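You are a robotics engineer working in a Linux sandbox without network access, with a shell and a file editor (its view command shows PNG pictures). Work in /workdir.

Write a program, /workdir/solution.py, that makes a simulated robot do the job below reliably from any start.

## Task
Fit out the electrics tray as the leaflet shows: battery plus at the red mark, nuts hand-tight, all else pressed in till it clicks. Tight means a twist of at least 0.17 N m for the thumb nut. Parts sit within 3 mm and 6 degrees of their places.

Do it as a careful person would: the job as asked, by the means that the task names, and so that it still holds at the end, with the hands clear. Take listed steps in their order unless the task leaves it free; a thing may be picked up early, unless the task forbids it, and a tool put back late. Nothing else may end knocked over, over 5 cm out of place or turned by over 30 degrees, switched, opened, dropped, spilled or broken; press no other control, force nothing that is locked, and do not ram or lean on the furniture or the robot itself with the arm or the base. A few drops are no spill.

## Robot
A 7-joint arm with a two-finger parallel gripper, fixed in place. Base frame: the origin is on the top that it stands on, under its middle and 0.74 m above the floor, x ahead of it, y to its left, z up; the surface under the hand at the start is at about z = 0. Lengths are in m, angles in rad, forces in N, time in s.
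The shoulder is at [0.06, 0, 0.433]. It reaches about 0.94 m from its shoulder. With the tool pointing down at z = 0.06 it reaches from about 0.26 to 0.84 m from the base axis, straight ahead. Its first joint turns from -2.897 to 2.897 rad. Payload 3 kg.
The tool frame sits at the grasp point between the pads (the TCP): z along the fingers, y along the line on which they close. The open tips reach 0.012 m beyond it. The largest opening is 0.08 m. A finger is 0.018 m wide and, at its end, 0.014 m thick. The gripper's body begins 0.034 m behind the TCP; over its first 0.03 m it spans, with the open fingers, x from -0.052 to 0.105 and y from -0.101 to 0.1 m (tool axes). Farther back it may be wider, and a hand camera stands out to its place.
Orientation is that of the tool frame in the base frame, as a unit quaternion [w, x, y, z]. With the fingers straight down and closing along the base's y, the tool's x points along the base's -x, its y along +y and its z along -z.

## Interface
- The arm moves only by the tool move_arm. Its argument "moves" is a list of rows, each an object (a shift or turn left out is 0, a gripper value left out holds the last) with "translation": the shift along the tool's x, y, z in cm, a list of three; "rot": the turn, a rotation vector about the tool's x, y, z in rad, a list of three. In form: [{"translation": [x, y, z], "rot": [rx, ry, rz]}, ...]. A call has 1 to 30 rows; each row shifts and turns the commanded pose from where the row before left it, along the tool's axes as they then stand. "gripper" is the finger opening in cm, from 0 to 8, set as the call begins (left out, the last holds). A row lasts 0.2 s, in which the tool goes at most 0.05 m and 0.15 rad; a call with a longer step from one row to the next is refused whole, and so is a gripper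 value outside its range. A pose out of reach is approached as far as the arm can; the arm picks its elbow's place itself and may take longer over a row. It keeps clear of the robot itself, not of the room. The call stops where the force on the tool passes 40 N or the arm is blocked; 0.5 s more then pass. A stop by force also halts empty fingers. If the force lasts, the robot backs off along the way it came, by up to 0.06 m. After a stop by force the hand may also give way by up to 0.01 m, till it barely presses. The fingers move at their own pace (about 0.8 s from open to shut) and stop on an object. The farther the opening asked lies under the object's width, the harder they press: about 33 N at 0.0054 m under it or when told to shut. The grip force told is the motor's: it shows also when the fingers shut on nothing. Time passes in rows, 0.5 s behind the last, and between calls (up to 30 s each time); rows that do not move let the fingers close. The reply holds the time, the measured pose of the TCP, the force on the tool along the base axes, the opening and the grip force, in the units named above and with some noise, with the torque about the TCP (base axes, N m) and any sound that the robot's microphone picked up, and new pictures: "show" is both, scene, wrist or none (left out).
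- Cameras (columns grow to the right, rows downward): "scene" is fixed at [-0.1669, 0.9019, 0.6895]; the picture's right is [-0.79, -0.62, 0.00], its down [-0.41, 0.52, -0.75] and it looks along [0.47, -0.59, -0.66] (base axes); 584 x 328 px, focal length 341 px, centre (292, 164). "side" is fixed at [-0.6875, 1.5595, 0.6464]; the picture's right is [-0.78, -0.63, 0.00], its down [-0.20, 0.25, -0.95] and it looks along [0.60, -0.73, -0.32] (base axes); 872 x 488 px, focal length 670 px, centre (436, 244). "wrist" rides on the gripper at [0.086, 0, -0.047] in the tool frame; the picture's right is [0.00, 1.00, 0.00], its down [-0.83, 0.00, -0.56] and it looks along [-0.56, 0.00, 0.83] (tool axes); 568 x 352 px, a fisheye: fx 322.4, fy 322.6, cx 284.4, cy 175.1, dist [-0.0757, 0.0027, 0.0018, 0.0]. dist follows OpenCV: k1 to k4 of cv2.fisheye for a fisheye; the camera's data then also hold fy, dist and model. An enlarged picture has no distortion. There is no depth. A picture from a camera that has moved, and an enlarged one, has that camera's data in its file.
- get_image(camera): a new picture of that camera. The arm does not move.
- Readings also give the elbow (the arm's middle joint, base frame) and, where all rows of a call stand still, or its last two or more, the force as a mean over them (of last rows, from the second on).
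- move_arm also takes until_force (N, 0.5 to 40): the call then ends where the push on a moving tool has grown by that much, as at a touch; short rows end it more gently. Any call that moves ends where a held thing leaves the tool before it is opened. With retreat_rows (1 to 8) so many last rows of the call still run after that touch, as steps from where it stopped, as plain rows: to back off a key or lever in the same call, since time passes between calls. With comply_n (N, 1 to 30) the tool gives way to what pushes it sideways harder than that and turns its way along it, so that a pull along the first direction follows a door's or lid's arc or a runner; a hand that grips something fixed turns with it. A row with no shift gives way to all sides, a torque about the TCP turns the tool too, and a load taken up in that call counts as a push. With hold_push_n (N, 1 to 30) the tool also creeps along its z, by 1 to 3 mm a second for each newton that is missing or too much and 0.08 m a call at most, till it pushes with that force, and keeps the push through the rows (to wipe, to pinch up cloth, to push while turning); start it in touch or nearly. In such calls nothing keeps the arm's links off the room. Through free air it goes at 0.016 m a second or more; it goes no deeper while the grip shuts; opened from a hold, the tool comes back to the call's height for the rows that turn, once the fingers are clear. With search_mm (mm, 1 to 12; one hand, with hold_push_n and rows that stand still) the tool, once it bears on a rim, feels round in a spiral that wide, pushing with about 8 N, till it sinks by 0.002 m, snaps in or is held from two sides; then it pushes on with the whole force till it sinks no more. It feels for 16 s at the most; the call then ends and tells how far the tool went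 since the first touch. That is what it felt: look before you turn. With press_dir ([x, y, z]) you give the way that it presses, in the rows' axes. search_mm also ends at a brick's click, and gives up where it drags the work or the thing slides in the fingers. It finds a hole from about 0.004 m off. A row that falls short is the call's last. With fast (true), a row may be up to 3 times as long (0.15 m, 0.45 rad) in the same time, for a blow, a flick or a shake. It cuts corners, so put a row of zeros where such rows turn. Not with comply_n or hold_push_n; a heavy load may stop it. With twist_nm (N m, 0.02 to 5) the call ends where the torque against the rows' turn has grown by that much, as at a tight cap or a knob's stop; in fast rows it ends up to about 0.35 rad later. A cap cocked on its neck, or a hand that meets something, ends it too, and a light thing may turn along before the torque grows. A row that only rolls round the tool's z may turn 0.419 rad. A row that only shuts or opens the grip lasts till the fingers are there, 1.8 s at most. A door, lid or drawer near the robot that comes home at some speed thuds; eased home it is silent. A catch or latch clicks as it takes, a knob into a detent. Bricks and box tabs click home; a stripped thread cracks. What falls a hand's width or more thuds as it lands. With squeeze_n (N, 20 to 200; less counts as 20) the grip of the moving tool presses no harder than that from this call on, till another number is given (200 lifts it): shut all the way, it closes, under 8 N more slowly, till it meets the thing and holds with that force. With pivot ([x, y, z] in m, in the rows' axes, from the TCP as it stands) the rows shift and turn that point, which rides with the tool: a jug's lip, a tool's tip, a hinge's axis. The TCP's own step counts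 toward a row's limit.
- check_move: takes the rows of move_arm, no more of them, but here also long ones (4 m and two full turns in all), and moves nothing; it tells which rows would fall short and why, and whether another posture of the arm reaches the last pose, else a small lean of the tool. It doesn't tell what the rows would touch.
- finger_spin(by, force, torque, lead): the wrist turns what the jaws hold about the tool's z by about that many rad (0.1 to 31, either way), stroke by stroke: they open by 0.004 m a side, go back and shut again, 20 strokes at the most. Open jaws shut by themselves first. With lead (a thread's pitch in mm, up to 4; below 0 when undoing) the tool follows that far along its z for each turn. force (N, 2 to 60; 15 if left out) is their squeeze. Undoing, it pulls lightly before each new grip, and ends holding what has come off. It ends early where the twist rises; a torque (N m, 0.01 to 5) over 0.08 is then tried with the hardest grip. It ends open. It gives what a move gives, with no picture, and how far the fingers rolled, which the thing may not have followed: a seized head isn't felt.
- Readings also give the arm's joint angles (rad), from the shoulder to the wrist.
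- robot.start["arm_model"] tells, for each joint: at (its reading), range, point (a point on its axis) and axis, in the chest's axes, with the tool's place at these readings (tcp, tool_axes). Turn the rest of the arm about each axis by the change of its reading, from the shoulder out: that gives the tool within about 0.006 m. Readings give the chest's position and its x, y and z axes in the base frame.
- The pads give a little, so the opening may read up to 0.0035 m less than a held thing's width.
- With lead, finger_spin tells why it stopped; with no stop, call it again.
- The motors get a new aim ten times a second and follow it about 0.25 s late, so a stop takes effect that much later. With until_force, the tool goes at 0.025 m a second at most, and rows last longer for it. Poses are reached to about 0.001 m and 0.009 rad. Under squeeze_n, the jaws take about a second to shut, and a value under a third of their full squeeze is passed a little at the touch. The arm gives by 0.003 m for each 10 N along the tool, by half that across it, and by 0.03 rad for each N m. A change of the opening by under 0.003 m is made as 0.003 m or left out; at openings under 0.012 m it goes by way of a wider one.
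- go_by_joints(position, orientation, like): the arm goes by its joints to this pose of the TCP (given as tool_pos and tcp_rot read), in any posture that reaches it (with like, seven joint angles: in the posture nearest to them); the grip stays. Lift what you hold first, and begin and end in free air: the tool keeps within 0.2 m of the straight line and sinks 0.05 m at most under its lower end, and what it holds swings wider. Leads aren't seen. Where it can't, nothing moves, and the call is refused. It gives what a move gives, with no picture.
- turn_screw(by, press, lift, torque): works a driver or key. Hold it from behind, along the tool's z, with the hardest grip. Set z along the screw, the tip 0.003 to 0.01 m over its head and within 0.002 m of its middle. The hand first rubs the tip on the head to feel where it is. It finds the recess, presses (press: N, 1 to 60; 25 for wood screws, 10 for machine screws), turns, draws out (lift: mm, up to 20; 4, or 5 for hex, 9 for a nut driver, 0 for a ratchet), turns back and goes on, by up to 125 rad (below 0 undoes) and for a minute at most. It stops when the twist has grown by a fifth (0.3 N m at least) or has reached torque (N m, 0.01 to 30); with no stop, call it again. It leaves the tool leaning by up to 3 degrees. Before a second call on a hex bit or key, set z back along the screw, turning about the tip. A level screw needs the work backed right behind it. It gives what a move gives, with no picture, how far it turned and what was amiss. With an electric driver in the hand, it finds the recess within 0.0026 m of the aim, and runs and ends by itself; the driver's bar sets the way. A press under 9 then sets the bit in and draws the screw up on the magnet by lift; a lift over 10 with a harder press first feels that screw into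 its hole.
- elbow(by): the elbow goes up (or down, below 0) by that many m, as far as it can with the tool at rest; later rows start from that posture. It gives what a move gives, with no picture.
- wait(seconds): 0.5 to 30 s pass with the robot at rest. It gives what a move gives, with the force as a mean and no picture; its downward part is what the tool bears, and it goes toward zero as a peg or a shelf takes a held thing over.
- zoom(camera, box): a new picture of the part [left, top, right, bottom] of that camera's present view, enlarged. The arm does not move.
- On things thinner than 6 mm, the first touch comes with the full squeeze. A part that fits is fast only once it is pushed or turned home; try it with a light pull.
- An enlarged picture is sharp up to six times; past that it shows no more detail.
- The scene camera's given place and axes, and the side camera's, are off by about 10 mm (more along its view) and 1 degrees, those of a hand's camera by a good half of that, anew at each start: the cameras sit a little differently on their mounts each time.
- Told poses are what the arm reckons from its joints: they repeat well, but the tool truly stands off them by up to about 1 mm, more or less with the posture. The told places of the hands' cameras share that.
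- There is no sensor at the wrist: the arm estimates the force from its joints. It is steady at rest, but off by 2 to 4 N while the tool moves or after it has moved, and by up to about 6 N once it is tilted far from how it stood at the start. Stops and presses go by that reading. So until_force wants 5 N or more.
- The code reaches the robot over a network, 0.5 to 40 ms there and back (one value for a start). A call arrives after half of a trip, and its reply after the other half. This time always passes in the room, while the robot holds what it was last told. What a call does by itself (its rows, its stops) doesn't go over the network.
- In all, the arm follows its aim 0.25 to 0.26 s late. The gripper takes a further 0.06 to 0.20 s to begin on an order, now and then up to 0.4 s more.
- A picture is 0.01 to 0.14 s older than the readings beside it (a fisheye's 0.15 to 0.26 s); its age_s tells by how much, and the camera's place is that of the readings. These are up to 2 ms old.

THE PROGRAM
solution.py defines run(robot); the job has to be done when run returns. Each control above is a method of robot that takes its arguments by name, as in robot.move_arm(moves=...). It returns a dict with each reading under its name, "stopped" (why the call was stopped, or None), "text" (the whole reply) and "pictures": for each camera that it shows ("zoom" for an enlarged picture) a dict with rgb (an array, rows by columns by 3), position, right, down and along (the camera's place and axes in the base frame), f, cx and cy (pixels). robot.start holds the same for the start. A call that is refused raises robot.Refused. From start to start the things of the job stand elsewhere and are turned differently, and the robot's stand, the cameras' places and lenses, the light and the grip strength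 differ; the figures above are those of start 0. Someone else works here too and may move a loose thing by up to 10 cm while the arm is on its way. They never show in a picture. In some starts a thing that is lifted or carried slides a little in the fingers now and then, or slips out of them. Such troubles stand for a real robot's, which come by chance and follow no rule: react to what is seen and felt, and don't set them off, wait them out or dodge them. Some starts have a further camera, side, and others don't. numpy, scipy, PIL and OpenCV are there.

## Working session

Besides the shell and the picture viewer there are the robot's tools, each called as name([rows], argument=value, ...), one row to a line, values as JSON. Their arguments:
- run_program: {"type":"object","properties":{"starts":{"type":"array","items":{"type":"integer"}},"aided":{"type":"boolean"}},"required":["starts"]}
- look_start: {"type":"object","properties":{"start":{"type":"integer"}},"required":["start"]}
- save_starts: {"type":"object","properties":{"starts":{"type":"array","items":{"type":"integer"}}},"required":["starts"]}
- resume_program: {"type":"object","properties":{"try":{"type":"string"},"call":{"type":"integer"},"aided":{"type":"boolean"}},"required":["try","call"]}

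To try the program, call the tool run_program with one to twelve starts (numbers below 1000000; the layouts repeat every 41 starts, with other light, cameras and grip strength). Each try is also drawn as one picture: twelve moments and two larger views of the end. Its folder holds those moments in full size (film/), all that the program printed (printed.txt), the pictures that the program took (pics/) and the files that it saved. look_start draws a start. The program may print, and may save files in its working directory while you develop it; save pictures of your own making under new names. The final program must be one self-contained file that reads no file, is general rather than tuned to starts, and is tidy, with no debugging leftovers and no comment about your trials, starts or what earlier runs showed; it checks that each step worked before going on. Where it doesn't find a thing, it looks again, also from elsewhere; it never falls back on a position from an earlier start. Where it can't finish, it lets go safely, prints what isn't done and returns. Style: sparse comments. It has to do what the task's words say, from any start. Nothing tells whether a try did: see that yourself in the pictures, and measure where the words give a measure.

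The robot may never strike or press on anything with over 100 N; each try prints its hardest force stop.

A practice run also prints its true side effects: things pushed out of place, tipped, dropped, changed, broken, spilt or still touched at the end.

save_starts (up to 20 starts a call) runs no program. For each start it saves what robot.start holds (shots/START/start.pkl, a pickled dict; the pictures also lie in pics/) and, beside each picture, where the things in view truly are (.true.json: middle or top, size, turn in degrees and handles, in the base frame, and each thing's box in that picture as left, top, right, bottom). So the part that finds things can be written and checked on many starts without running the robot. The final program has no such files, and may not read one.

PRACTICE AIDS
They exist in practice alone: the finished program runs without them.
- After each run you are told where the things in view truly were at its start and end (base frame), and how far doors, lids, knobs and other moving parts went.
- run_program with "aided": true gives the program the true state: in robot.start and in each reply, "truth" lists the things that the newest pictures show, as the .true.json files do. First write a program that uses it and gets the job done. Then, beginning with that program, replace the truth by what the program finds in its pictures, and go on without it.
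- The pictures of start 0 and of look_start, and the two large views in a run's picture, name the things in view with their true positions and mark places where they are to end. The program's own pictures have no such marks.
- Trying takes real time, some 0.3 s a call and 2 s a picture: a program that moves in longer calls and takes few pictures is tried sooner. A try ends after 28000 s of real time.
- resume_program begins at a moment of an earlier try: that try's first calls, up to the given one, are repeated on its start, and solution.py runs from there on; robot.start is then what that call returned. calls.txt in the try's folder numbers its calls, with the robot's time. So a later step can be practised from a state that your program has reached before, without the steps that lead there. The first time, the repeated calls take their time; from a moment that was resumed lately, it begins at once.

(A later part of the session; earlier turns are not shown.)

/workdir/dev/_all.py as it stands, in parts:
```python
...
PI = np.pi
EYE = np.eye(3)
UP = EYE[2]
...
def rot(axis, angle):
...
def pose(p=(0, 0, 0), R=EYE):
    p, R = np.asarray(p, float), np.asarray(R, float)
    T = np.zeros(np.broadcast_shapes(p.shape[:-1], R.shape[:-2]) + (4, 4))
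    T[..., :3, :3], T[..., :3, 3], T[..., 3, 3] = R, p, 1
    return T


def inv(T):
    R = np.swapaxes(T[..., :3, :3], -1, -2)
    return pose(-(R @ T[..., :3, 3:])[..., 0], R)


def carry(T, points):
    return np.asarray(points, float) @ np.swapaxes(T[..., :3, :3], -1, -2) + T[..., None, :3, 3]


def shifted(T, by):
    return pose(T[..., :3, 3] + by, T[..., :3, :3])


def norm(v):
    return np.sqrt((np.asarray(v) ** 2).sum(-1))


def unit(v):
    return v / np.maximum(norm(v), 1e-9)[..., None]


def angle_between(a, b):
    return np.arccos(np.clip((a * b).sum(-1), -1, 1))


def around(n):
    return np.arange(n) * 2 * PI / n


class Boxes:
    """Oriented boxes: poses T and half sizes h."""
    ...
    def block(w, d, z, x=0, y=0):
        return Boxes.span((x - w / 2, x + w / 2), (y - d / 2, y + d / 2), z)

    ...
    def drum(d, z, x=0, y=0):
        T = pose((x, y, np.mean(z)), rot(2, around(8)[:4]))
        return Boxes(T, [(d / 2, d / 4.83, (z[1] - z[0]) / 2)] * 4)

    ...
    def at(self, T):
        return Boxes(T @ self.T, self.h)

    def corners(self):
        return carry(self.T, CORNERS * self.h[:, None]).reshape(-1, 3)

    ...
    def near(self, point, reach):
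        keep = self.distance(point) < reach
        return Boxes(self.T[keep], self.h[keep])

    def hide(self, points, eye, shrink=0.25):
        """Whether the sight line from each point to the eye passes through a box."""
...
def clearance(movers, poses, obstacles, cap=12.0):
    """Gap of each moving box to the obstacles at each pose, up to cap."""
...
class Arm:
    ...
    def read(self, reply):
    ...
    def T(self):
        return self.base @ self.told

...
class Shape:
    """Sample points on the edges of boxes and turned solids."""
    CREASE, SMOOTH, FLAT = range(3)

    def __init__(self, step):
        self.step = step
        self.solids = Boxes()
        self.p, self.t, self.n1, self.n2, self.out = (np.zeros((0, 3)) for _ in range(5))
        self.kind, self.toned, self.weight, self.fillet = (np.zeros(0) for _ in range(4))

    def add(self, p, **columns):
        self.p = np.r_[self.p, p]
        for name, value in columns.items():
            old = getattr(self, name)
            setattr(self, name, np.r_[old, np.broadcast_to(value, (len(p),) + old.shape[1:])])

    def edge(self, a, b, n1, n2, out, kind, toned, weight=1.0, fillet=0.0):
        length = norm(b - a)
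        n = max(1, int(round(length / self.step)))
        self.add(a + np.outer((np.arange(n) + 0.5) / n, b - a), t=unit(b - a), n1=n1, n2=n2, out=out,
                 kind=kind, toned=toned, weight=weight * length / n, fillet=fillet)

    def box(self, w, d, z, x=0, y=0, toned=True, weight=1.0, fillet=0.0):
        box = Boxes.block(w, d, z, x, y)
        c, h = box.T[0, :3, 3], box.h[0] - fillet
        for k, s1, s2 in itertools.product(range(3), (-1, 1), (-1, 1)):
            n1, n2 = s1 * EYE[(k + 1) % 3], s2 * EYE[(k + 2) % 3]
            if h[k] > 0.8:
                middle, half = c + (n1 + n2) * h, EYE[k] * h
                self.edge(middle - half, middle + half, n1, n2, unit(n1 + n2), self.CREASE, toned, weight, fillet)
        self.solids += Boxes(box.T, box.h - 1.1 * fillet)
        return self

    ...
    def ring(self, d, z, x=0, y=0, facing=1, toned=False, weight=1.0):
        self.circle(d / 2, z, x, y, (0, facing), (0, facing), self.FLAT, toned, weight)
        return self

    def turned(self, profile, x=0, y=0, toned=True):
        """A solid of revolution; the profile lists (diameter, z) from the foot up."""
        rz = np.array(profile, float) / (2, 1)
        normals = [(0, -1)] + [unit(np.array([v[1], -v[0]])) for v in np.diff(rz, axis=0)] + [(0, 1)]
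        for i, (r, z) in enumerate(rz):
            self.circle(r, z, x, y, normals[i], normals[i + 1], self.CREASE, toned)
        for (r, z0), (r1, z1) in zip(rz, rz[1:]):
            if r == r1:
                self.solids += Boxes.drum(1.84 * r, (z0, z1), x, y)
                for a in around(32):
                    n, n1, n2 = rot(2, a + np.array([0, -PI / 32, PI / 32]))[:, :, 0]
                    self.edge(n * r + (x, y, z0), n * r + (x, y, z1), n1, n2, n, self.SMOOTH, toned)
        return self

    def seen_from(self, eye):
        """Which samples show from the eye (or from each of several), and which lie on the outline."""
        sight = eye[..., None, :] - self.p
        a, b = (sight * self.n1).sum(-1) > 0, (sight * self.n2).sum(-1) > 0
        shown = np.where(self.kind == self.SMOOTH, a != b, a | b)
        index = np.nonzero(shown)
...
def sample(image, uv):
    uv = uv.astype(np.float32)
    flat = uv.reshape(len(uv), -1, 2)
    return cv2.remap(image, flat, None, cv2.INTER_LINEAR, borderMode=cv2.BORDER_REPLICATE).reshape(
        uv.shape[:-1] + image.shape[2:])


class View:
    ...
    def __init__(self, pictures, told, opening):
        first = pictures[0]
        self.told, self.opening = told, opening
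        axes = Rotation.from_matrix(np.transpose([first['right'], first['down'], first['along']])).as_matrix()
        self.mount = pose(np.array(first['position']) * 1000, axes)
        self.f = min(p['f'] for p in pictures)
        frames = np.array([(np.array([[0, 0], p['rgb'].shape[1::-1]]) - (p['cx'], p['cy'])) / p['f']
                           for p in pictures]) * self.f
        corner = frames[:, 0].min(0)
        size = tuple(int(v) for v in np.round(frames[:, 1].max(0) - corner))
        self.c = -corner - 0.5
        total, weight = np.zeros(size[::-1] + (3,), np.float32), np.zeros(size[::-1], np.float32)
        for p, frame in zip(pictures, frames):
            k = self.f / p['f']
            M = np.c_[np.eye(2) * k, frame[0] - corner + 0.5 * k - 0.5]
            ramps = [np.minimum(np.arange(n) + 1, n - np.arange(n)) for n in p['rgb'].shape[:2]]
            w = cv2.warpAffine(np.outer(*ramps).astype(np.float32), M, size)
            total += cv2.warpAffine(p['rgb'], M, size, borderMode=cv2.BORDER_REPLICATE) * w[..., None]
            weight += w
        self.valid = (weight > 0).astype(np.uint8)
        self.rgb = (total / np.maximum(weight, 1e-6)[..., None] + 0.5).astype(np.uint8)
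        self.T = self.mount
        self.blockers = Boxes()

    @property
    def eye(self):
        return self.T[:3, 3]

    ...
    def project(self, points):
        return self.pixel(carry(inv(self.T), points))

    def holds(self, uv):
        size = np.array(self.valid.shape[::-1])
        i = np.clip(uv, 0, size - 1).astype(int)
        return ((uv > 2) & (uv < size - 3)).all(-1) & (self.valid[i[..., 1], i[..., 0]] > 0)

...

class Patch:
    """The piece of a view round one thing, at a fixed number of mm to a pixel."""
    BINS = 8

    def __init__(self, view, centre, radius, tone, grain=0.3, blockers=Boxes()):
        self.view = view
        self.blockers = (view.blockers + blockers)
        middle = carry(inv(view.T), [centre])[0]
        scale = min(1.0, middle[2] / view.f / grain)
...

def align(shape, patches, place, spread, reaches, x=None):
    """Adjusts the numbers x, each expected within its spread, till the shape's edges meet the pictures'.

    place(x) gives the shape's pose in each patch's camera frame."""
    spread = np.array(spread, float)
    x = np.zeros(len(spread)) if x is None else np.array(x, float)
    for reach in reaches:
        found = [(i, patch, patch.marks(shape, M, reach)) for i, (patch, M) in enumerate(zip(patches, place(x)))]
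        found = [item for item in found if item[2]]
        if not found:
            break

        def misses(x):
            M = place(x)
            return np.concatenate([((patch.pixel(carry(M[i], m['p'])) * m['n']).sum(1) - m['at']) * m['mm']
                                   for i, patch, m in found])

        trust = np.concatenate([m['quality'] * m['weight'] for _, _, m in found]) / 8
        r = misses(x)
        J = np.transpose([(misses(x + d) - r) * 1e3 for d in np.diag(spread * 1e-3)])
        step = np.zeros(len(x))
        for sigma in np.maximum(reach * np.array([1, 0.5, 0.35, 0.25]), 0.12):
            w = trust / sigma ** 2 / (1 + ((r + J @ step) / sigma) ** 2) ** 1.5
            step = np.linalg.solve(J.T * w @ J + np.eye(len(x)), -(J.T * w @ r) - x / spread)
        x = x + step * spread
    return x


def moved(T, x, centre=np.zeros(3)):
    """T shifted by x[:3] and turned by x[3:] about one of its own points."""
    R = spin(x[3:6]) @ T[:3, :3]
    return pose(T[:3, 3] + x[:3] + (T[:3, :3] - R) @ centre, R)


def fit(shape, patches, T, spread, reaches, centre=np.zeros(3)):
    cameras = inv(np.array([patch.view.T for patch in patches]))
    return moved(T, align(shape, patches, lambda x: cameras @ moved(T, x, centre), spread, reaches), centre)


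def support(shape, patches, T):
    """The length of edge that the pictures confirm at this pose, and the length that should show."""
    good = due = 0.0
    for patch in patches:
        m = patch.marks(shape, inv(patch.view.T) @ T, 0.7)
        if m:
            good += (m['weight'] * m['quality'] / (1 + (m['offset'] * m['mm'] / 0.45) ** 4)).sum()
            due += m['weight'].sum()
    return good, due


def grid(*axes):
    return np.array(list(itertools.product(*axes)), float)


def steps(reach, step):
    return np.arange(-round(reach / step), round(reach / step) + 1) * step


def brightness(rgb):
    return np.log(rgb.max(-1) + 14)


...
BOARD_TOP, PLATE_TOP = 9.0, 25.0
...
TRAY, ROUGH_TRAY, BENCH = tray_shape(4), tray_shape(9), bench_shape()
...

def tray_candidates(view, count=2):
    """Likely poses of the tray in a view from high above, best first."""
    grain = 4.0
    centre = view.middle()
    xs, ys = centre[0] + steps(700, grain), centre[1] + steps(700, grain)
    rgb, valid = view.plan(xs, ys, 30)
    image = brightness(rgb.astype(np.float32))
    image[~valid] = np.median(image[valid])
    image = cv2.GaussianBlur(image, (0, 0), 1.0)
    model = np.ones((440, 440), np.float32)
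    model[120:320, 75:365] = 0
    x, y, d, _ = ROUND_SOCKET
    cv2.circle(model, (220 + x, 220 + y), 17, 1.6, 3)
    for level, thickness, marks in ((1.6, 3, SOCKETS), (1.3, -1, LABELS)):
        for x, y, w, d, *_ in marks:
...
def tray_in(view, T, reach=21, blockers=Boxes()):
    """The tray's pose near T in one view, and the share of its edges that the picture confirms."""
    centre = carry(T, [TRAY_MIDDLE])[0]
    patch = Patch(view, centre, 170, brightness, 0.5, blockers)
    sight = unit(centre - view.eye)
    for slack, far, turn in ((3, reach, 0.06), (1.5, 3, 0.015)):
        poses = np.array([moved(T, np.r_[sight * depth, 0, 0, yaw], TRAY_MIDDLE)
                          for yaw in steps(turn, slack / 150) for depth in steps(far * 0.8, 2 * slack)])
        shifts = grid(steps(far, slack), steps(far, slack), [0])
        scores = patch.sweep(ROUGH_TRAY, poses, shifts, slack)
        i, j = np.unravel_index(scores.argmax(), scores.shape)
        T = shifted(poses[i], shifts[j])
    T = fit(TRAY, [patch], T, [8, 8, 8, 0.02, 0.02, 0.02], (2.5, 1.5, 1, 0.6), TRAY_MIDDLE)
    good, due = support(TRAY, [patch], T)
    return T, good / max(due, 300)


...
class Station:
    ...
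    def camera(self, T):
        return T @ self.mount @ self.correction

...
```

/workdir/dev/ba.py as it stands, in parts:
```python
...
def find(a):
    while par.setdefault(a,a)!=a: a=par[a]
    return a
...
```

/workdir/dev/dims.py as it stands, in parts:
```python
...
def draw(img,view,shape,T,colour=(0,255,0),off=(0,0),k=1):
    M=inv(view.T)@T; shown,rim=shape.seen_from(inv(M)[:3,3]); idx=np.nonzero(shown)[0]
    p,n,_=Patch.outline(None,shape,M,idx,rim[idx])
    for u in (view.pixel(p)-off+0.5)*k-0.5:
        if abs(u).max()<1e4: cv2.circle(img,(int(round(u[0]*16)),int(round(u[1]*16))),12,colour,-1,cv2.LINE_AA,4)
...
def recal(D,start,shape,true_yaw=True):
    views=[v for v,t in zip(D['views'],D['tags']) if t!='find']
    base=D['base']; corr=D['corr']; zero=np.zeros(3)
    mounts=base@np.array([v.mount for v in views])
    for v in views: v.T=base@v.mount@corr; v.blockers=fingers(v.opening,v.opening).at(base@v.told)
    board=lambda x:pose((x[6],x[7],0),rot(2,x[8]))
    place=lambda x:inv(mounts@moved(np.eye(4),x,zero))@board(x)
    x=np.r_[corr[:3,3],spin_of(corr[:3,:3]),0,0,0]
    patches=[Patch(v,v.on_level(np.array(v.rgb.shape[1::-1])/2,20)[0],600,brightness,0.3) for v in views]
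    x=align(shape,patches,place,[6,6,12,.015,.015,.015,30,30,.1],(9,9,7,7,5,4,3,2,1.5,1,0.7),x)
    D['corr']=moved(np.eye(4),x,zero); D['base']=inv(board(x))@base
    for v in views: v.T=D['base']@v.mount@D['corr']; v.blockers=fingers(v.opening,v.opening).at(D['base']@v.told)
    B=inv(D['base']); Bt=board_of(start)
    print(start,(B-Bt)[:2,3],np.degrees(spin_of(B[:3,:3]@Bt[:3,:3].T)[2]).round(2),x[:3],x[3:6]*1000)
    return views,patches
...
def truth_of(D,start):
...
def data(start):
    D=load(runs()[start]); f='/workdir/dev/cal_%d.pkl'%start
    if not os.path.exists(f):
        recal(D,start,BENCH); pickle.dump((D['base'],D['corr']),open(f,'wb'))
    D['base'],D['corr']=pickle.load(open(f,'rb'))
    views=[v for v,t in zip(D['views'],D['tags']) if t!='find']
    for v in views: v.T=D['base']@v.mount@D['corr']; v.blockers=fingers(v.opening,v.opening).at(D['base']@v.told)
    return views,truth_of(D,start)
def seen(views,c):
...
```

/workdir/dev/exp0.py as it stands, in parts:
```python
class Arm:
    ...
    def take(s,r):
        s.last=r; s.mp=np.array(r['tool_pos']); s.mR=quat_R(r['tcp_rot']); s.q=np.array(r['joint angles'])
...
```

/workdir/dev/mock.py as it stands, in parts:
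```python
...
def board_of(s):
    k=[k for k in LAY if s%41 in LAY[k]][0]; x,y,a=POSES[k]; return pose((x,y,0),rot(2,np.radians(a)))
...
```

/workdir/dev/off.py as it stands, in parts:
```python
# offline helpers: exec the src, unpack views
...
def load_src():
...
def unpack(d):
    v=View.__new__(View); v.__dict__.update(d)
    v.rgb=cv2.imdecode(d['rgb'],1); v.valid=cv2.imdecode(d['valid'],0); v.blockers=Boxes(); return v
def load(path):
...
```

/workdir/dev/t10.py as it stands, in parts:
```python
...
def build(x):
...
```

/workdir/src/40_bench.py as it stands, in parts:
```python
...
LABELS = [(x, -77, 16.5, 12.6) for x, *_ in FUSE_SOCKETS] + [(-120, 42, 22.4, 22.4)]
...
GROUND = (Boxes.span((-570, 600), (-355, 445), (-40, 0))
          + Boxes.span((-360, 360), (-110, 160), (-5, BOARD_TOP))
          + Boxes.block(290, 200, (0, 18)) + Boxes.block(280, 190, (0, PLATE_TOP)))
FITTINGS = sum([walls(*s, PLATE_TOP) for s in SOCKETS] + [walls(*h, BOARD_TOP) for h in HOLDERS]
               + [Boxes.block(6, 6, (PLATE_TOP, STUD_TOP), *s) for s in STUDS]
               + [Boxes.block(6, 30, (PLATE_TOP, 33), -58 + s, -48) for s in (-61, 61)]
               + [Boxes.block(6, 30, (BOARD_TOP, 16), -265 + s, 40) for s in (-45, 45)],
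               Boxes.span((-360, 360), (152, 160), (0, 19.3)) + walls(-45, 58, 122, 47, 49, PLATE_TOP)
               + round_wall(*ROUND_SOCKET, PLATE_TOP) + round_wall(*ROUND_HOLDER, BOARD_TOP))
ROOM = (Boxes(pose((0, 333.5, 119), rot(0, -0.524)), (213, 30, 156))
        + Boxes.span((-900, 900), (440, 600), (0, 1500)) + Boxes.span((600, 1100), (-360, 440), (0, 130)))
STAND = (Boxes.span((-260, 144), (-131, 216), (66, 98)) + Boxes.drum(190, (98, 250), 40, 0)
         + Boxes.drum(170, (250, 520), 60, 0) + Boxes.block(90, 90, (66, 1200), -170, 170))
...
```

View /workdir/viz/a.png

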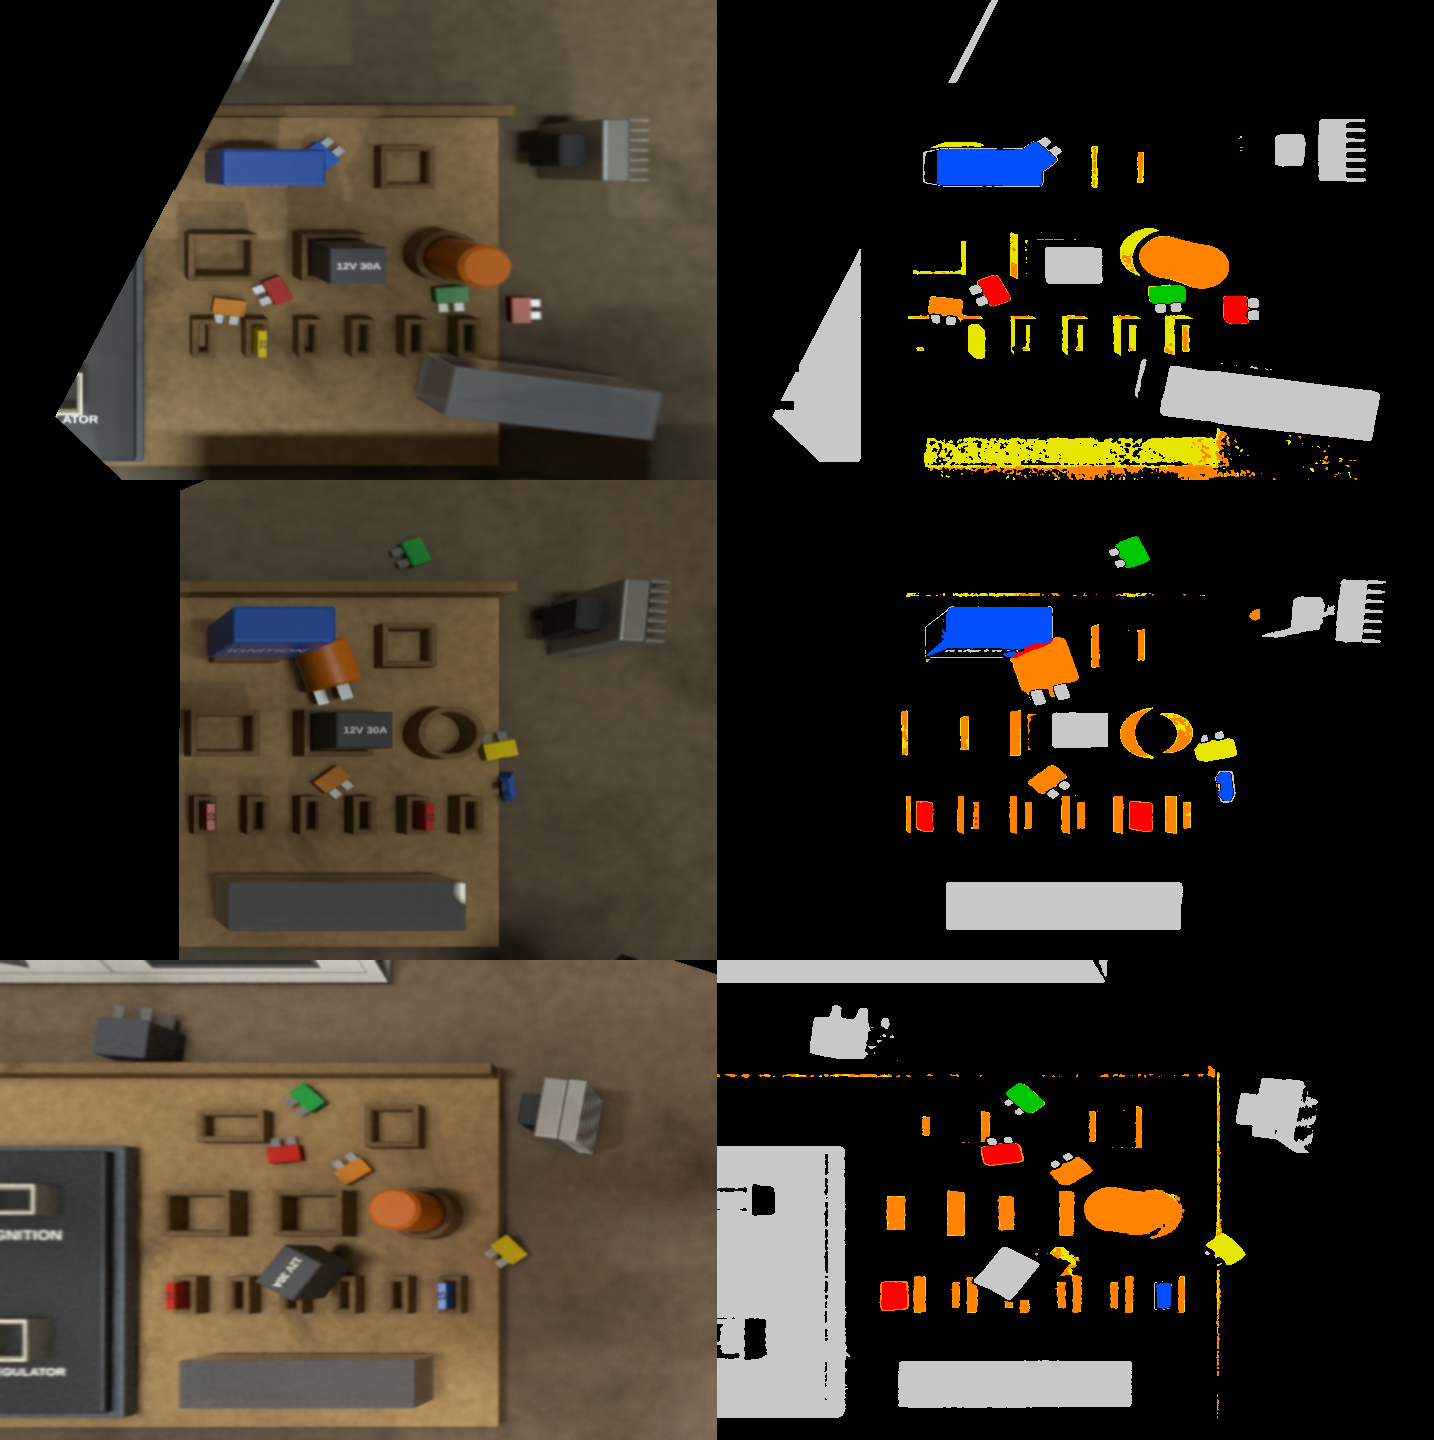

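```bash
cd /workdir && python3 - <<'EOF'
s=open('src/30_seeing.py').read()
s=s.replace('''    """Sample points on the edges of boxes and turned solids."""
    CREASE, SMOOTH, FLAT = range(3)

    def __init__(self, step):
        self.step = step
''','''    """Sample points on the edges and faces of boxes and turned solids.

    Toned samples have the thing's own colour, the others are grey. Faces count as edges of area / girth."""
    CREASE, SMOOTH, FLAT, FACE = range(4)

    def __init__(self, step, girth=0):
        self.step, self.girth = step, girth
''')
s=s.replace('''    def box(self, w, d''','''    def face(self, points, normals, area, toned):
        if self.girth:
            self.add(points, t=UP, n1=normals, n2=normals, out=normals, kind=self.FACE, toned=toned,
                     weight=area / self.girth / len(points), fillet=0)

    def spaced(self, length):
        n = max(1, int(length / self.step / 1.3))
        return ((np.arange(n) + 0.5) / n - 0.5) * length

    def box(self, w, d''')
s=s.replace('''        self.solids += Boxes(box.T, box.h - 1.1 * fillet)
''','''        for k, side in itertools.product(range(3), (-1, 1)):
            a, b = 2 * box.h[0, [(k + 1) % 3, (k + 2) % 3]]
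            if min(a, b) > 3:
                points = np.roll(grid([side * box.h[0, k]], self.spaced(a), self.spaced(b)), k, 1)
                self.face(c + points, side * EYE[k], a * b * weight, toned)
        self.solids += Boxes(box.T, box.h - 1.1 * fillet)
''')
s=s.replace('''                    self.edge(n * r + (x, y, z0), n * r + (x, y, z1), n1, n2, n, self.SMOOTH, toned)
        return self
''','''                    self.edge(n * r + (x, y, z0), n * r + (x, y, z1), n1, n2, n, self.SMOOTH, toned)
                radial = rot(2, around(10))[:, :, 0]
                for z in self.spaced(z1 - z0) + (z0 + z1) / 2:
                    self.face(radial * r + (x, y, z), radial, 2 * PI * r * (z1 - z0) / len(self.spaced(z1 - z0)), toned)
        for (r, z), facing in ((rz[0], -UP), (rz[-1], UP)):
            self.face(rot(2, around(6))[:, :, 0] * 0.7 * r + (x, y, z), facing, PI * r * r, toned)
        return self
''')
a=s.index("class Patch:"); b=s.index("def align(")
s=s[:a]+'''HUES = {'red': [(1, 0.55, -0.24)],
        'orange': [(1.6, -0.15, -0.55), (-1, -0.55, 0.3)],
        'yellow': [(-1.5, -1, -0.3), (1, 0, 0.15), (-3, 0, 0.55)],
        'brass': [(-0.6, -1.3, -0.5), (-2, 0, 0.75), (2, 0, 0)],
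        'green': [(-0.8, -0.5, -0.25), (-1, 0, -0.08)],
        'blue': [(-0.6, 0.7, -0.22)]}


def tone(rgb, colour):
    """Above zero where a white-balanced picture has the colour."""
    if colour == 'bright':
        return np.log(rgb.max(-1) + 14)
    level = np.log(rgb + (4 if colour == 'grey' else 16))
    u, v = level[..., 0] - level[..., 1], level[..., 2] - level[..., 1]
    if colour == 'grey':
        return np.maximum(1.6 * (0.14 - np.hypot(u, v)), -0.45)
    return np.clip(np.min([a * u + b * v + c for a, b, c in HUES[colour]], 0), -0.35, 0.6)


def belief(tones):
    return np.clip(0.5 + tones * 5, 0, 1)


class Patch:
    """The piece of a view round one thing, at a fixed number of mm to a pixel."""
    BINS = 8

    def __init__(self, view, centre, radius, colour, grain=0.3, blockers=Boxes()):
        self.view = view
        self.blockers = view.blockers + blockers
        middle = carry(inv(view.T), [centre])[0]
        scale = middle[2] / view.f / grain
        scale = scale if scale < 0.9 else 1.0
        half = radius * view.f * norm(middle) / middle[2] ** 2
        size = view.rgb.shape[1::-1]
        lo = np.clip(view.pixel(middle) - half, 0, np.subtract(size, 40)).astype(int)
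        hi = np.maximum(np.clip(view.pixel(middle) + half, 0, size).astype(int), lo + 40)
        rgb = view.rgb[lo[1]:hi[1], lo[0]:hi[0]] * view.gains
        rgb = cv2.GaussianBlur(cv2.resize(rgb, None, fx=scale, fy=scale, interpolation=cv2.INTER_AREA), (0, 0), 0.7)
        self.f, self.c = view.f * scale, (view.c + 0.5 - lo) * scale - 0.5
        self.grain = middle[2] / self.f
        self.image = np.dstack([np.log(rgb + 14), tone(rgb, colour)]).astype(np.float32)
        self.beliefs = belief(np.dstack([tone(rgb, 'grey'), self.image[..., 3]])).astype(np.float32)
        self.maps = {}

    def pixel(self, points):
        return points[..., :2] / np.maximum(points[..., 2:], 1) * self.f + self.c

    def outline(self, shape, M, index, rim):
        """Camera-frame points, outward picture normals and weights of samples; M takes the shape to the camera."""
        R = np.swapaxes(M[..., :3, :3], -1, -2)
        p, t, out = shape.p[index] @ R + M[..., None, :3, 3], shape.t[index] @ R, shape.out[index] @ R
        across = np.cross(t, unit(p))
        n = unit(across) * np.where((across * out).sum(-1) < 0, -1, 1)[..., None]
        lit = 0.35 + 0.65 * np.maximum(out @ self.view.T[2, :3], 0)
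        weight = np.where(shape.kind[index] == shape.FACE, abs((out * unit(p)).sum(-1)) * lit,
                          norm(across) * np.where(rim & (shape.toned[index] > 0), 1, 0.5))
        p = p + np.where(rim[..., None], n, out) * shape.fillet[index][:, None]
        return p, unit(n[..., :2]), weight * shape.weight[index]

    def showing(self, shape, M, faces):
        shown, rim = shape.seen_from(inv(M)[:3, 3])
        index = np.nonzero(shown & ((shape.kind == shape.FACE) == faces))[0]
        p, n, weight = self.outline(shape, M, index, rim[index])
        uv = self.pixel(p)
        keep = ((uv > 1) & (uv < np.array(self.image.shape[1::-1]) - 2)).all(-1) & self.view.holds(self.view.pixel(p))
        if len(self.blockers.h) and len(p):
            keep &= ~self.blockers.hide(carry(self.view.T, p), self.view.eye, 0.4)
        return index[keep], p[keep], n[keep], weight[keep], rim[index][keep]

    def marks(self, shape, M, reach):
        """For each edge sample that shows, the nearest good edge along its normal."""
        index, p, n, weight, rim = self.showing(shape, M, False)
        if len(index) < 2:
            return None
        span = max(1, int(round(reach / self.grain)))
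        s = np.arange(-span - 2, span + 3)
        line = self.pixel(p)[:, None] + n[:, None] * s[:, None]
        along = n[:, None, ::-1] * (1, -1)
        profile = sum(sample(self.image, line + along * k) for k in (-1.5, 0, 1.5)) / 3
        slope = (profile[:, 2:] - profile[:, :-2]) / 2
        plain, toned = norm(slope[..., :3]), -slope[..., 3]
        signed = (rim & (shape.toned[index] > 0))[:, None]
        strength = np.where(signed, np.maximum(0.4 * plain + toned, 0), plain)
        left, mid, right = strength[:, :-2], strength[:, 1:-1], strength[:, 2:]
        quality = mid ** 2 / (mid ** 2 + 0.03 ** 2) * ((mid >= left) & (mid >= right))
        best = (quality * np.sqrt(mid / mid.max(1, keepdims=True).clip(1e-6))
                * np.exp(-0.7 * (s[2:-2] / span) ** 2)).argmax(1)
        a, b, c, quality = (v[np.arange(len(p)), best] for v in (left, mid, right, quality))
        offset = s[2:-2][best] + np.clip(0.5 * (c - a) / np.maximum(2 * b - a - c, 1e-6), -0.5, 0.5)
        return dict(p=carry(inv(M), p), n=n, at=(self.pixel(p) * n).sum(1) + offset, mm=p[:, 2] / self.f,
                    offset=offset, quality=quality, weight=weight, index=index)

    def evidence(self, slack):
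        """Maps of edges by direction, plain and by the fall of the tone, spread over slack mm; then of colours."""
        if slack not in self.maps:
            gx, gy = (cv2.Sobel(self.image, -1, *d, scale=0.125) for d in ((1, 0), (0, 1)))
            energy = (gx[..., :3] ** 2 + gy[..., :3] ** 2).sum(2)
            fall = gx[..., 3] ** 2 + gy[..., 3] ** 2
            plain, toned = [], []
            for a in around(2 * self.BINS):
                d = gx * np.float32(np.cos(a)) + gy * np.float32(np.sin(a))
                if a < PI - 0.01:
                    e = (d[..., :3] ** 2).sum(2)
                    plain.append((e / (energy + 1e-6)) ** 4 * e / (e + 0.04 ** 2))
                e = np.maximum(-d[..., 3], 0) ** 2
                toned.append((e / (fall + 1e-6)) ** 4 * e / (e + 0.06 ** 2))
            r = max(1, int(round(slack / self.grain * 0.6)))
            disc = cv2.getStructuringElement(cv2.MORPH_ELLIPSE, (2 * r + 1, 2 * r + 1))
            maps = np.array([cv2.GaussianBlur(cv2.dilate(cv2.GaussianBlur(m, (0, 0), 0.8), disc), (0, 0), 0.6 * r)
                             for m in plain + toned])
            plain, toned = maps[:self.BINS], maps[self.BINS:]
            plain = np.tile(plain - 0.5 * plain.mean(0), (2, 1, 1))
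            colours = cv2.GaussianBlur(self.beliefs, (0, 0), 0.6 * r).transpose(2, 0, 1)
            maps = np.r_[plain - 0.15, 0.5 * plain + 0.8 * toned - 0.4 * toned.mean(0) - 0.2, 0.8 * colours - 0.35]
            rows, columns = np.indices(maps.shape[1:])
            maps[:, ~self.view.holds((np.dstack([columns, rows]) - self.c) * self.view.f / self.f + self.view.c)] = 0
            maps[:, [0, -1]] = maps[:, :, [0, -1]] = 0
            self.maps[slack] = maps
        return self.maps[slack]

    def sweep(self, shape, poses, shifts, slack):
        """The evidence for every pose at every shift."""
        maps = self.evidence(slack)
        _, rows, columns = maps.shape
        M = inv(self.view.T) @ poses
        shown, rim = shape.seen_from(inv(M)[:, :3, 3])
        p, n, weight = self.outline(shape, M, slice(None), rim)
        toned = shape.toned > 0
        layer = np.round(np.arctan2(n[..., 1], n[..., 0]) * self.BINS / PI).astype(int) % (2 * self.BINS)
        layer = np.where(shape.kind == shape.FACE, 4 * self.BINS + toned, layer + 2 * self.BINS * (rim & toned))
        owner = np.nonzero(shown)[0]
        x, y, z = np.ascontiguousarray(p[shown].T, np.float32)
        layer, weight = (layer[shown] * rows * columns).astype(np.int32), weight[shown].astype(np.float32)
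        scores = np.zeros((len(poses), len(shifts)))
        for j, (dx, dy, dz) in enumerate((shifts @ self.view.T[:3, :3]).astype(np.float32)):
            k = np.float32(self.f) / (z + dz)
            u = np.clip((x + dx) * k + np.float32(self.c[0] + 0.5), 0, columns - 1).astype(np.int32)
            v = np.clip((y + dy) * k + np.float32(self.c[1] + 0.5), 0, rows - 1).astype(np.int32)
            scores[:, j] = np.bincount(owner, maps.take(layer + v * columns + u) * weight, len(poses))
        return scores


'''+s[b:]
a=s.index("def support("); b=s.index("def grid(")
s=s[:a]+'''def support(shape, patches, T):
    """How much of the shape the pictures confirm at this pose, and how much of it should show."""
    good = due = 0.0
    for patch in patches:
        M = inv(patch.view.T) @ T
        m = patch.marks(shape, M, 0.9)
        if m:
            good += (m['weight'] * m['quality'] / (1 + (m['offset'] * m['mm'] / 0.6) ** 4)).sum()
            due += m['weight'].sum()
        index, p, _, weight, _ = patch.showing(shape, M, True)
        if len(index):
            beliefs = sample(patch.beliefs, patch.pixel(p)[:, None])[:, 0]
            good += weight @ np.where(shape.toned[index], beliefs[:, 1], beliefs[:, 0])
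            due += weight.sum()
    return good, due


'''+s[b:]
s=s[:s.index("def brightness")].rstrip()+"\n\n\n"
s=s.replace("        self.blockers = Boxes()\n\n    @property","        self.blockers = Boxes()\n        self.gains = np.ones(3, np.float32)\n\n    @property")
open('src/30_seeing.py','w').write(s)
for f in ('src/40_bench.py','src/50_station.py','dev/dims.py'):
    s=open(f).read()
    s=s.replace("image = brightness(rgb.astype(np.float32))","image = tone(rgb.astype(np.float32), 'bright')").replace(", brightness",", 'bright'").replace(",brightness",",'bright'")
    open(f,'w').write(s)
s=open('src/40_bench.py').read()
s=s.replace("def tray_candidates",'''def white_balance(views):
    bare = np.r_[grid(range(20, 66, 4), range(-85, -35, 4), [PLATE_TOP]), grid(range(60, 130, 4), range(-10, 20, 4), [PLATE_TOP])]
    grey = np.median([np.median(sample(view.rgb, view.project(bare)[:, None])[:, 0], 0) for view in views], 0)
    return (grey[1] / grey).astype(np.float32)


def tray_candidates''')
open('src/40_bench.py','w').write(s)
s=open('dev/off.py').read()
s=s.replace("v.blockers=Boxes(); return v","v.blockers=Boxes(); v.gains=d.get('gains',np.ones(3,np.float32)); return v")
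open('dev/off.py','w').write(s)
s=open('dev/dims.py').read()
s=s.replace("    p,n,_=Patch.outline(None,shape,M,idx,rim[idx])","    idx=idx[shape.kind[idx]!=3]; pa=Patch.__new__(Patch); pa.view=view; p,n,_=pa.outline(shape,M,idx,rim[idx])")
s=s.replace("    return views,truth_of(D,start)","    g=white_balance(views[:4])\n    for v in views:\n        v.gains=g\n        pa=Patch(v,v.middle(),600,'bright'); v.T=inv(fit(BENCH,[pa],np.eye(4),[.7,.7,.7,.002,.002,.002],(1.5,1,.7),v.middle()))@v.T\n    return views,truth_of(D,start)")
open('dev/dims.py','w').write(s)
EOF
cat > src/45_parts.py <<'EOF'
# ---------------------------------------------------------------- the parts

def fuse_shape(shape):
    shape.box(5, 19, (7, 19))
    for y in (-4.7, 4.7):
        shape.box(1.6, 5.5, (0, 7), 0, y, toned=False, weight=1.5)
    return shape


def relay_shape(shape):
    shape.box(30, 24, (10, 38), fillet=0.6)
    for x, y in grid((-8, 8), (-6, 6)):
        shape.box(6.3, 1.6, (0, 10), x, y, toned=False)
    return shape


def flasher_shape(shape):
    shape.turned([(26, 10), (28, 11), (28, 40.5), (25, 42)])
    for x in (-6, 6):
        shape.box(6.3, 1.6, (0, 10), x, 0, toned=False, weight=1.5)
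    return shape


def regulator_shape(shape):
    shape.box(22, 22, (0, 12), fillet=0.6).box(42, 42, (12, 26))
    for i in range(7):
        shape.box(2, 42, (26, 38), 6.5 * (i - 3), weight=0.6)
    return shape


def ignition_shape(shape):
    return shape.box(52, 22, (12, 54), fillet=1.5).box(30, 14, (0, 12), toned=False, fillet=0.6)


def battery_shape(shape):
    shape.box(113, 38, (0, 85), fillet=1.5)
    for x in (-40, 40):
        shape.ring(16, 85.5, x, -9, weight=3).turned([(8, 85.5), (8, 94)], x, -9, toned=False)
    return shape


def bar_shape(shape):
    shape.box(158, 14, (0, 4)).box(50, 14, (4, 12))
    for x, (z, facing) in itertools.product((-70, 70), ((0, -1), (4, 1))):
        shape.ring(7.5, z, x, 0, facing, weight=2)
    return shape


def nut_shape(shape):
    return shape.turned([(24.5, 0), (24.5, 15)]).ring(7, 15).ring(7, 0, facing=-1)


def cap_shape(shape):
    return shape.turned([(16, 0), (16, 13.5), (13.5, 15)]).ring(10, 0, facing=-1, weight=2)


def cover_shape(shape):
    return shape.box(132, 34, (0, 23))


def sphere_points(n):
    z, a = 1 - (2 * np.arange(n) + 1) / n, np.arange(n) * PI * (3 - np.sqrt(5))
    return rot(2, a) @ rot(1, np.arccos(z))


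class Kind:
    """A sort of part. Its fold tells how many turns about its z axis look alike; 0 is round."""

    def __init__(self, name, colour, build, boxes, fold=2, sides=(0, PI / 2)):
        self.name, self.colour, self.boxes, self.fold = name, colour, boxes, fold
        self.corners = boxes.corners()
        self.centre = boxes.T[0, :3, 3]
        self.core = boxes.h[0]
        self.radius = norm(self.corners - self.centre).max()
        self.slack = np.clip(self.radius / 8, 2, 4)
        girth = 0.8 * np.sort(self.core)[1]
        self.shape = build(Shape(np.clip(self.radius / 9, 2, 4), girth))
        self.rough = build(Shape(np.clip(self.radius / 3.2, 4, 12), girth))
        self.rests = np.array([EYE, rot(0, PI)] + [rot(0, PI / 2) @ rot(2, side) for side in sides])
        turns = around(4 * int(1.2 * self.radius / self.slack + 1))
        self.rolls = turns[:len(turns) // fold if fold else 1]
        self.resting = np.concatenate([rot(2, self.rolls if i < 2 else turns) @ R for i, R in enumerate(self.rests)])

    def leaning(self):
        rolls = around(24)[:24 // self.fold if self.fold else 1]
        return (sphere_points(150)[:, None] @ rot(2, rolls)).reshape(-1, 3, 3)

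    def placed(self, R, middle):
        return pose(middle - R @ self.centre, R)

    def middle(self, T):
        return carry(T, [self.centre])[..., 0, :]

    def lowest(self, T):
        return carry(T, self.corners)[..., 2].min(-1)


FUSE_BOXES = Boxes.block(5, 19, (7, 19)) + Boxes.block(4, 16, (0, 7))
FUSES = {amps: Kind('%d A fuse' % amps, colour, fuse_shape, FUSE_BOXES)
         for amps, colour in ((5, 'orange'), (10, 'red'), (15, 'blue'), (20, 'yellow'), (30, 'green'))}
RELAY = Kind('relay', 'grey', relay_shape, Boxes.block(30, 24, (10, 38)) + Boxes.block(26, 20, (0, 10)))
FLASHER = Kind('flasher', 'orange', flasher_shape, Boxes.drum(28, (10, 42)) + Boxes.drum(22, (0, 10)),
               sides=around(8)[:4])
REGULATOR = Kind('regulator', 'grey', regulator_shape, Boxes.block(42, 42, (12, 38)) + Boxes.block(22, 22, (0, 12)))
IGNITION = Kind('ignition unit', 'blue', ignition_shape, Boxes.block(52, 22, (12, 54)) + Boxes.block(30, 14, (0, 12)))
BATTERY = Kind('battery', 'grey', battery_shape, Boxes.block(113, 38, (0, 85)) + Boxes.block(8, 8, (85, 94), -40, -9)
               + Boxes.block(8, 8, (85, 94), 40, -9), 1, around(4))
BAR = Kind('bar', 'brass', bar_shape, Boxes.block(50, 14, (0, 12)) + Boxes.block(158, 14, (0, 4)), sides=[0])
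NUT = Kind('thumb nut', 'brass', nut_shape, Boxes.drum(24.5, (0, 15)), 0, [0])
RED_CAP, BLACK_CAP = (Kind(name + ' cap', colour, cap_shape, Boxes.drum(16, (0, 15)), 0, [0])
                      for name, colour in (('red', 'red'), ('black', 'grey')))
COVER = Kind('fuse cover', 'grey', cover_shape, Boxes.block(132, 34, (0, 23)), sides=[0])


EOF
cd dev && cat > t14.py <<'EOF'
from dims import *
import _all
K=dict(relay=RELAY,ignition=IGNITION,regulator=REGULATOR,battery=BATTERY,bar=BAR,nut=NUT,fuse5=FUSES[5],fuse10=FUSES[10],fuse15=FUSES[15],fuse20=FUSES[20],fuse30=FUSES[30])
for k,v in list(K.items())[:7]+[('f',FLASHER),('c',RED_CAP),('cov',COVER)]: print(k,len(v.shape.p),len(v.rough.p),len(v.resting),v.slack,v.radius.round())
EOF
python3 t14.py
```

```text
relay 406 100 120 3.6336104634371584 29.0
ignition 512 84 144 4.0 37.0
regulator 1100 302 120 4.0 32.0
battery 1662 374 528 4.0 73.0
bar 542 188 192 4.0 80.0
nut 418 184 42 2.0 15.0
fuse5 222 62 120 2.0 15.0
f 521 196 200 3.5745340584356975 29.0
c 372 176 30 2.0 11.0
cov 736 116 168 4.0 69.0
```

```bash
cd /workdir && cat > src/47_search.py <<'EOF'
# ---------------------------------------------------------------- finding parts in pictures

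TABLE = (-530, 530, -260, 232)
PRINTED = sum([Boxes.block(w + 3, d + 3, (24, 26), x, y) for x, y, w, d in LABELS], Boxes())


class Find:
    """A pose of a part, and how well the pictures bear it out."""

    def __init__(self, kind, T, patches, resting):
        self.kind, self.T, self.resting = kind, T, resting
        good, due = support(kind.shape, patches, T)
        self.share = good / max(due, 0.25 * kind.radius * len(patches), 3 * kind.radius)
        sunk = -clearance(kind.boxes, T, SOLID).min()
        self.score = (good - 0.45 * due) / kind.radius + 0.04 * due / kind.radius * resting - max(sunk - 1.5, 0)


def ground_level(xy):
    xy = np.asarray(xy)[..., None, :2]
    inside = (abs(xy - GROUND.T[:, :2, 3]) <= GROUND.h[:, :2]).all(-1)
    return (inside * (GROUND.T[:, 2, 3] + GROUND.h[:, 2])).max(-1)


def level_with(kind, T):
    """T turned onto the nearest face that the part can rest on, and the angle that this takes."""
    ups = kind.rests[:, 2]
    if kind.fold == 0 or kind is FLASHER:
        ups = np.array([UP, -UP, unit(T[2, :3] * (1, 1, 0))])
    else:
        ups = np.r_[ups, -ups]
    up = T[:3, :3] @ ups[(ups @ T[2, :3]).argmax()]
    angle = angle_between(up, UP)
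    return moved(T, np.r_[0, 0, 0, unit(np.cross(up, UP)) * angle], kind.centre), angle


def refine(kind, patches, T, resting, reach=None):
    reach = reach or 1.2 * kind.slack
    turn = reach / kind.radius
    spread = [reach, reach, 0.5, 1e-5, 1e-5, turn] if resting else [reach] * 3 + [2 * turn] * 3
    for reaches in ((reach, 0.7 * reach), (max(0.45 * reach, 1), 0.9, 0.7)):
        T = fit(kind.shape, patches, T, spread, reaches, kind.centre)
    return Find(kind, T, patches, resting)


def settle(kind, patches, T, reach=None):
    """The best pose near T: free, or at rest on a face."""
    free = refine(kind, patches, T, False, reach)
    flat, angle = level_with(kind, free.T)
    if angle > 0.2:
        return free
    low, level = kind.lowest(flat), ground_level(kind.middle(flat))
    flat = shifted(flat, UP * (level - low) * (abs(level - low) < 2.5))
    return max(free, refine(kind, patches, flat, True, 1.5), key=lambda find: find.score)


def patches_round(kind, views, centre, radius, blockers):
    probes = centre + grid((-1, 1), (-1, 1), [0]) * min(radius, 15)
    blockers = blockers.near(centre, radius + 90)
    views = [view for view in views if view.holds(view.project(probes)).sum() > 2]
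    return [Patch(view, centre, radius + 6, kind.colour, 0.3 + kind.radius / 250, blockers) for view in views]


def colour_votes(kind, views, points, ignored):
    """How much of the part's colour the views show round each point."""
    total, count = np.zeros(points.shape[:-1]), np.zeros(points.shape[:-1])
    for view in views:
        k = min(1, norm(view.middle() - view.eye) ** -1 * view.f) ** 0 * min(1, norm(view.middle() - view.eye) / view.f)
        uv = view.project(points)
        if not view.holds(uv).any():
            continue
        small = cv2.resize(view.rgb, None, fx=k, fy=k, interpolation=cv2.INTER_AREA) * view.gains
        valid = cv2.resize(view.valid, small.shape[1::-1], interpolation=cv2.INTER_NEAREST)
        for corners in carry(inv(view.T), (ignored + view.blockers).corners()).reshape(-1, 8, 3):
            if corners[:, 2].min() > 5:
                cv2.fillConvexPoly(valid, cv2.convexHull((view.pixel(corners) * k).astype(np.int32)), 0)
        maps = np.dstack([belief(tone(small, kind.colour)) * valid, valid]).astype(np.float32)
        maps = cv2.GaussianBlur(maps, (0, 0), 0.45 * np.sort(kind.core)[1])
        votes = sample(maps, (uv + 0.5) * k - 0.5) * view.holds(uv)[..., None]
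        total += votes[..., 0]
        count += votes[..., 1]
    return total / (count + 0.25)


def best_few(kind, patches, rotations, middles, count):
    """The best-supported combinations of a rotation and a place for the part's middle."""
    centre = middles.mean(0)
    poses = kind.placed(rotations[0], centre + rotations[1][:, None] * UP)
    scores = sum(patch.sweep(kind.rough, poses, middles - centre, kind.slack) for patch in patches)
    where, tops = scores.argmax(1), scores.max(1)
    poses = shifted(poses, middles[where] - centre)
    probes = carry(poses, [kind.centre - UP * kind.radius, kind.centre + UP * kind.radius])
    across = poses[:, :3, 0] * (kind.fold > 0)
    chosen = []
    while len(chosen) < count and tops.max() > 0:
        i = tops.argmax()
        chosen.append(poses[i])
        aligned = across @ across[i] if kind.fold == 1 else abs(across @ across[i])
        tops[(norm(probes - probes[i]).max(1) < 0.55 * kind.radius) & (aligned >= 0.85 * aligned[i])] = 0
    return chosen


def search(kind, views, region, known, ignored):
    """The best pose of a part of this kind in the region, or None."""
    x0, x1, y0, y1 = region
    X, Y = np.meshgrid(np.arange(x0, x1, kind.slack), np.arange(y0, y1, kind.slack))
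    floor = np.dstack([X, Y, ground_level(np.dstack([X, Y]))])
    heights = -kind.lowest(kind.placed(kind.resting, np.zeros(3)))
    levels = np.arange(heights.min(), heights.max() + 8, 1.5 * kind.slack)
    ignored = ignored + known + (Boxes(GROUND.T[2], GROUND.h[2] + (0, 0, 14)) if kind.colour == 'grey' else PRINTED)
    votes = np.array([colour_votes(kind, views, floor + UP * level, ignored) for level in levels])
    count, labels = cv2.connectedComponents((votes.max(0) > 0.3).astype(np.uint8))
    clusters = sorted((labels == i for i in range(1, count)), key=lambda mask: -np.sort(votes.max(0)[mask])[-12:].sum())
    best = None
    for mask in clusters[:6]:
        mask = mask & (votes.max(0) > 0.6 * votes.max(0)[mask].max())
        places = floor[cv2.dilate(mask.astype(np.uint8), np.ones((3, 3), np.uint8)) > 0]
        centre = places.mean(0) + UP * levels.mean()
        patches = patches_round(kind, views, centre, norm(places - places.mean(0)).max() + kind.radius, FITTINGS + known)
        if not patches:
            continue
        lifted = np.concatenate([places + UP * lift for lift in ((0, 7) if kind is BAR else (0,))])
        finds = [refine(kind, patches, T, True) for T in best_few(kind, patches, (kind.resting, heights), lifted, 4)]
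        if finds:
            finds.append(settle(kind, patches, max(finds, key=lambda find: find.score).T))
        if not finds or max(finds, key=lambda find: find.score).share < 0.75:
            inside = votes[:, mask]
            k, n = np.unravel_index(np.argsort(-inside.ravel())[:60], inside.shape)
            rotations = kind.leaning()
            finds += [settle(kind, patches, T) for T in
                      best_few(kind, patches, (rotations, np.zeros(len(rotations))), floor[mask][n] + UP * levels[k, None], 5)]
        finds = [find for find in finds if clearance(kind.boxes, find.T, known).min() > -3]
        best = max(finds + [best] * (best is not None), key=lambda find: find.score, default=None)
        if best and best.share > 0.8:
            break
    return best


EOF
python3 - <<'EOF'
s=open('/workdir/src/47_search.py').read()
s=s.replace("k = min(1, norm(view.middle() - view.eye) ** -1 * view.f) ** 0 * min(1, norm(view.middle() - view.eye) / view.f)","k = min(1, norm(view.middle() - view.eye) / view.f)")
s=s.replace("    total, count = np.zeros(points.shape[:-1]), np.zeros(points.shape[:-1])\n","    total, count = np.zeros(points.shape[:-1]), np.zeros(points.shape[:-1])\n")
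s=s.replace("votes = np.array([colour_votes(kind, views, floor + UP * level, ignored) for level in levels])","votes = colour_votes(kind, views, floor + UP * levels[:, None, None, None], ignored)")
s=s.replace("votes = sample(maps, (uv + 0.5) * k - 0.5) * view.holds(uv)[..., None]","votes = np.array([sample(maps, layer) for layer in (uv + 0.5) * k - 0.5]) * view.holds(uv)[..., None]")
open('/workdir/src/47_search.py','w').write(s)
s=open('/workdir/src/40_bench.py').read()
s=s.replace("ROOM = (","SOLID = GROUND + FITTINGS\nROOM = (")
open('/workdir/src/40_bench.py','w').write(s)
EOF
cd dev && cat > det.py <<'EOF'
from dims import *
ORDER=[('battery',BATTERY),('cover',COVER),('ignition',IGNITION),('flasher',FLASHER),('regulator',REGULATOR),('relay',RELAY),('relay',RELAY),('bar',BAR),('nut',NUT),('nut',NUT),('cap',RED_CAP),('cap',BLACK_CAP)]+[('fuse%d'%a,FUSES[a]) for a in (30,15,10,10,20,5)]
def detect(st,verbose=True):
    views,tr=data(st); known=Boxes(); out=[]; msg=[]; t00=time.time()
    ign=Boxes(ROOM.T[0],ROOM.h[0]+(0,-22,0))+STAND.at(inv(board_of(st)))
    for name,kind in ORDER:
        t0=time.time(); f=search(kind,views[4:],TABLE,known,ign); dt=time.time()-t0
        if f is None: msg.append('%s NONE'%name); out.append((name,None,0,0)); continue
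        known+=kind.boxes.at(f.T); out.append((name,f.T,f.share,f.resting))
        c=carry(f.T,[(kind.corners.min(0)+kind.corners.max(0))/2])[0]; tilt=np.degrees(angle_between(f.T[:3,2],UP))
        ts=[t for t in tr if t['name']==name]; m='%s %.2f %.1fs'%(name,f.share,dt); bad=f.share<0.6
        if ts:
            t=min(ts,key=lambda t:norm(t['c']-c)); e=c-t['c']; et=tilt-t['tilt']
            if norm(e)>2.2 or abs(et)>7: bad=True
            m+=' e%s tilt %d/%d'%(e.round(1),tilt,t['tilt'])
        if bad or verbose: msg.append(m)
    print(st,'%.0fs'%(time.time()-t00),*msg,sep='\n   ' if verbose else ' | ',flush=True)
    pickle.dump(out,open('det_%d.pkl'%st,'wb'))
def kind_of(i): return ORDER[i][1]
if __name__=='__main__':
    for st in sys.argv[2:]: detect(int(st),sys.argv[1]=='v')
EOF
export OMP_NUM_THREADS=1 OPENBLAS_NUM_THREADS=1; python3 det.py v 3
```

```text
3
   41s
   battery 0.82 2.8s e[-0.3 -0.4 -0.4] tilt 0/0
   cover 0.85 1.0s
   ignition 0.68 1.2s e[-0.   0.  -1.2] tilt 90/90
   flasher 0.77 2.3s
   regulator 0.57 13.0s e[2.3 0.4 0.6] tilt 0/0
   relay 0.71 3.7s e[-0.3  0.4 -0.4] tilt 90/90
   relay 0.75 3.0s e[-0.6 -0.1 -0.6] tilt 89/90
   bar 0.91 1.3s e[-0.1 -0.3 -0.6] tilt 0/0
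   nut 0.80 1.0s e[-0.4 -0.2 -0.7] tilt 0/0
   nut 0.75 1.6s e[ 0.1 -0.3 -0.6] tilt 179/0
   cap 0.83 0.5s e[ 0.  -0.6 -0.2] tilt 0/0
   cap 0.54 3.3s e[-0.5 -0.2 -0.2] tilt 0/0
   fuse30 0.92 0.8s e[-0.1 -0.3 -0. ] tilt 89/90
   fuse15 0.85 0.8s e[ 0.8  0.1 -0.4] tilt 90/90
   fuse10 0.84 0.9s e[ 0.4  0.4 -0.7] tilt 90/90
   fuse10 0.85 0.8s e[ 0.4 -0.2 -0.7] tilt 89/90
   fuse20 0.76 1.4s e[ 0.2 -0.2  1. ] tilt 0/0
   fuse5 0.75 1.3s e[-0.2  0.3 -0.4] tilt 89/90
```

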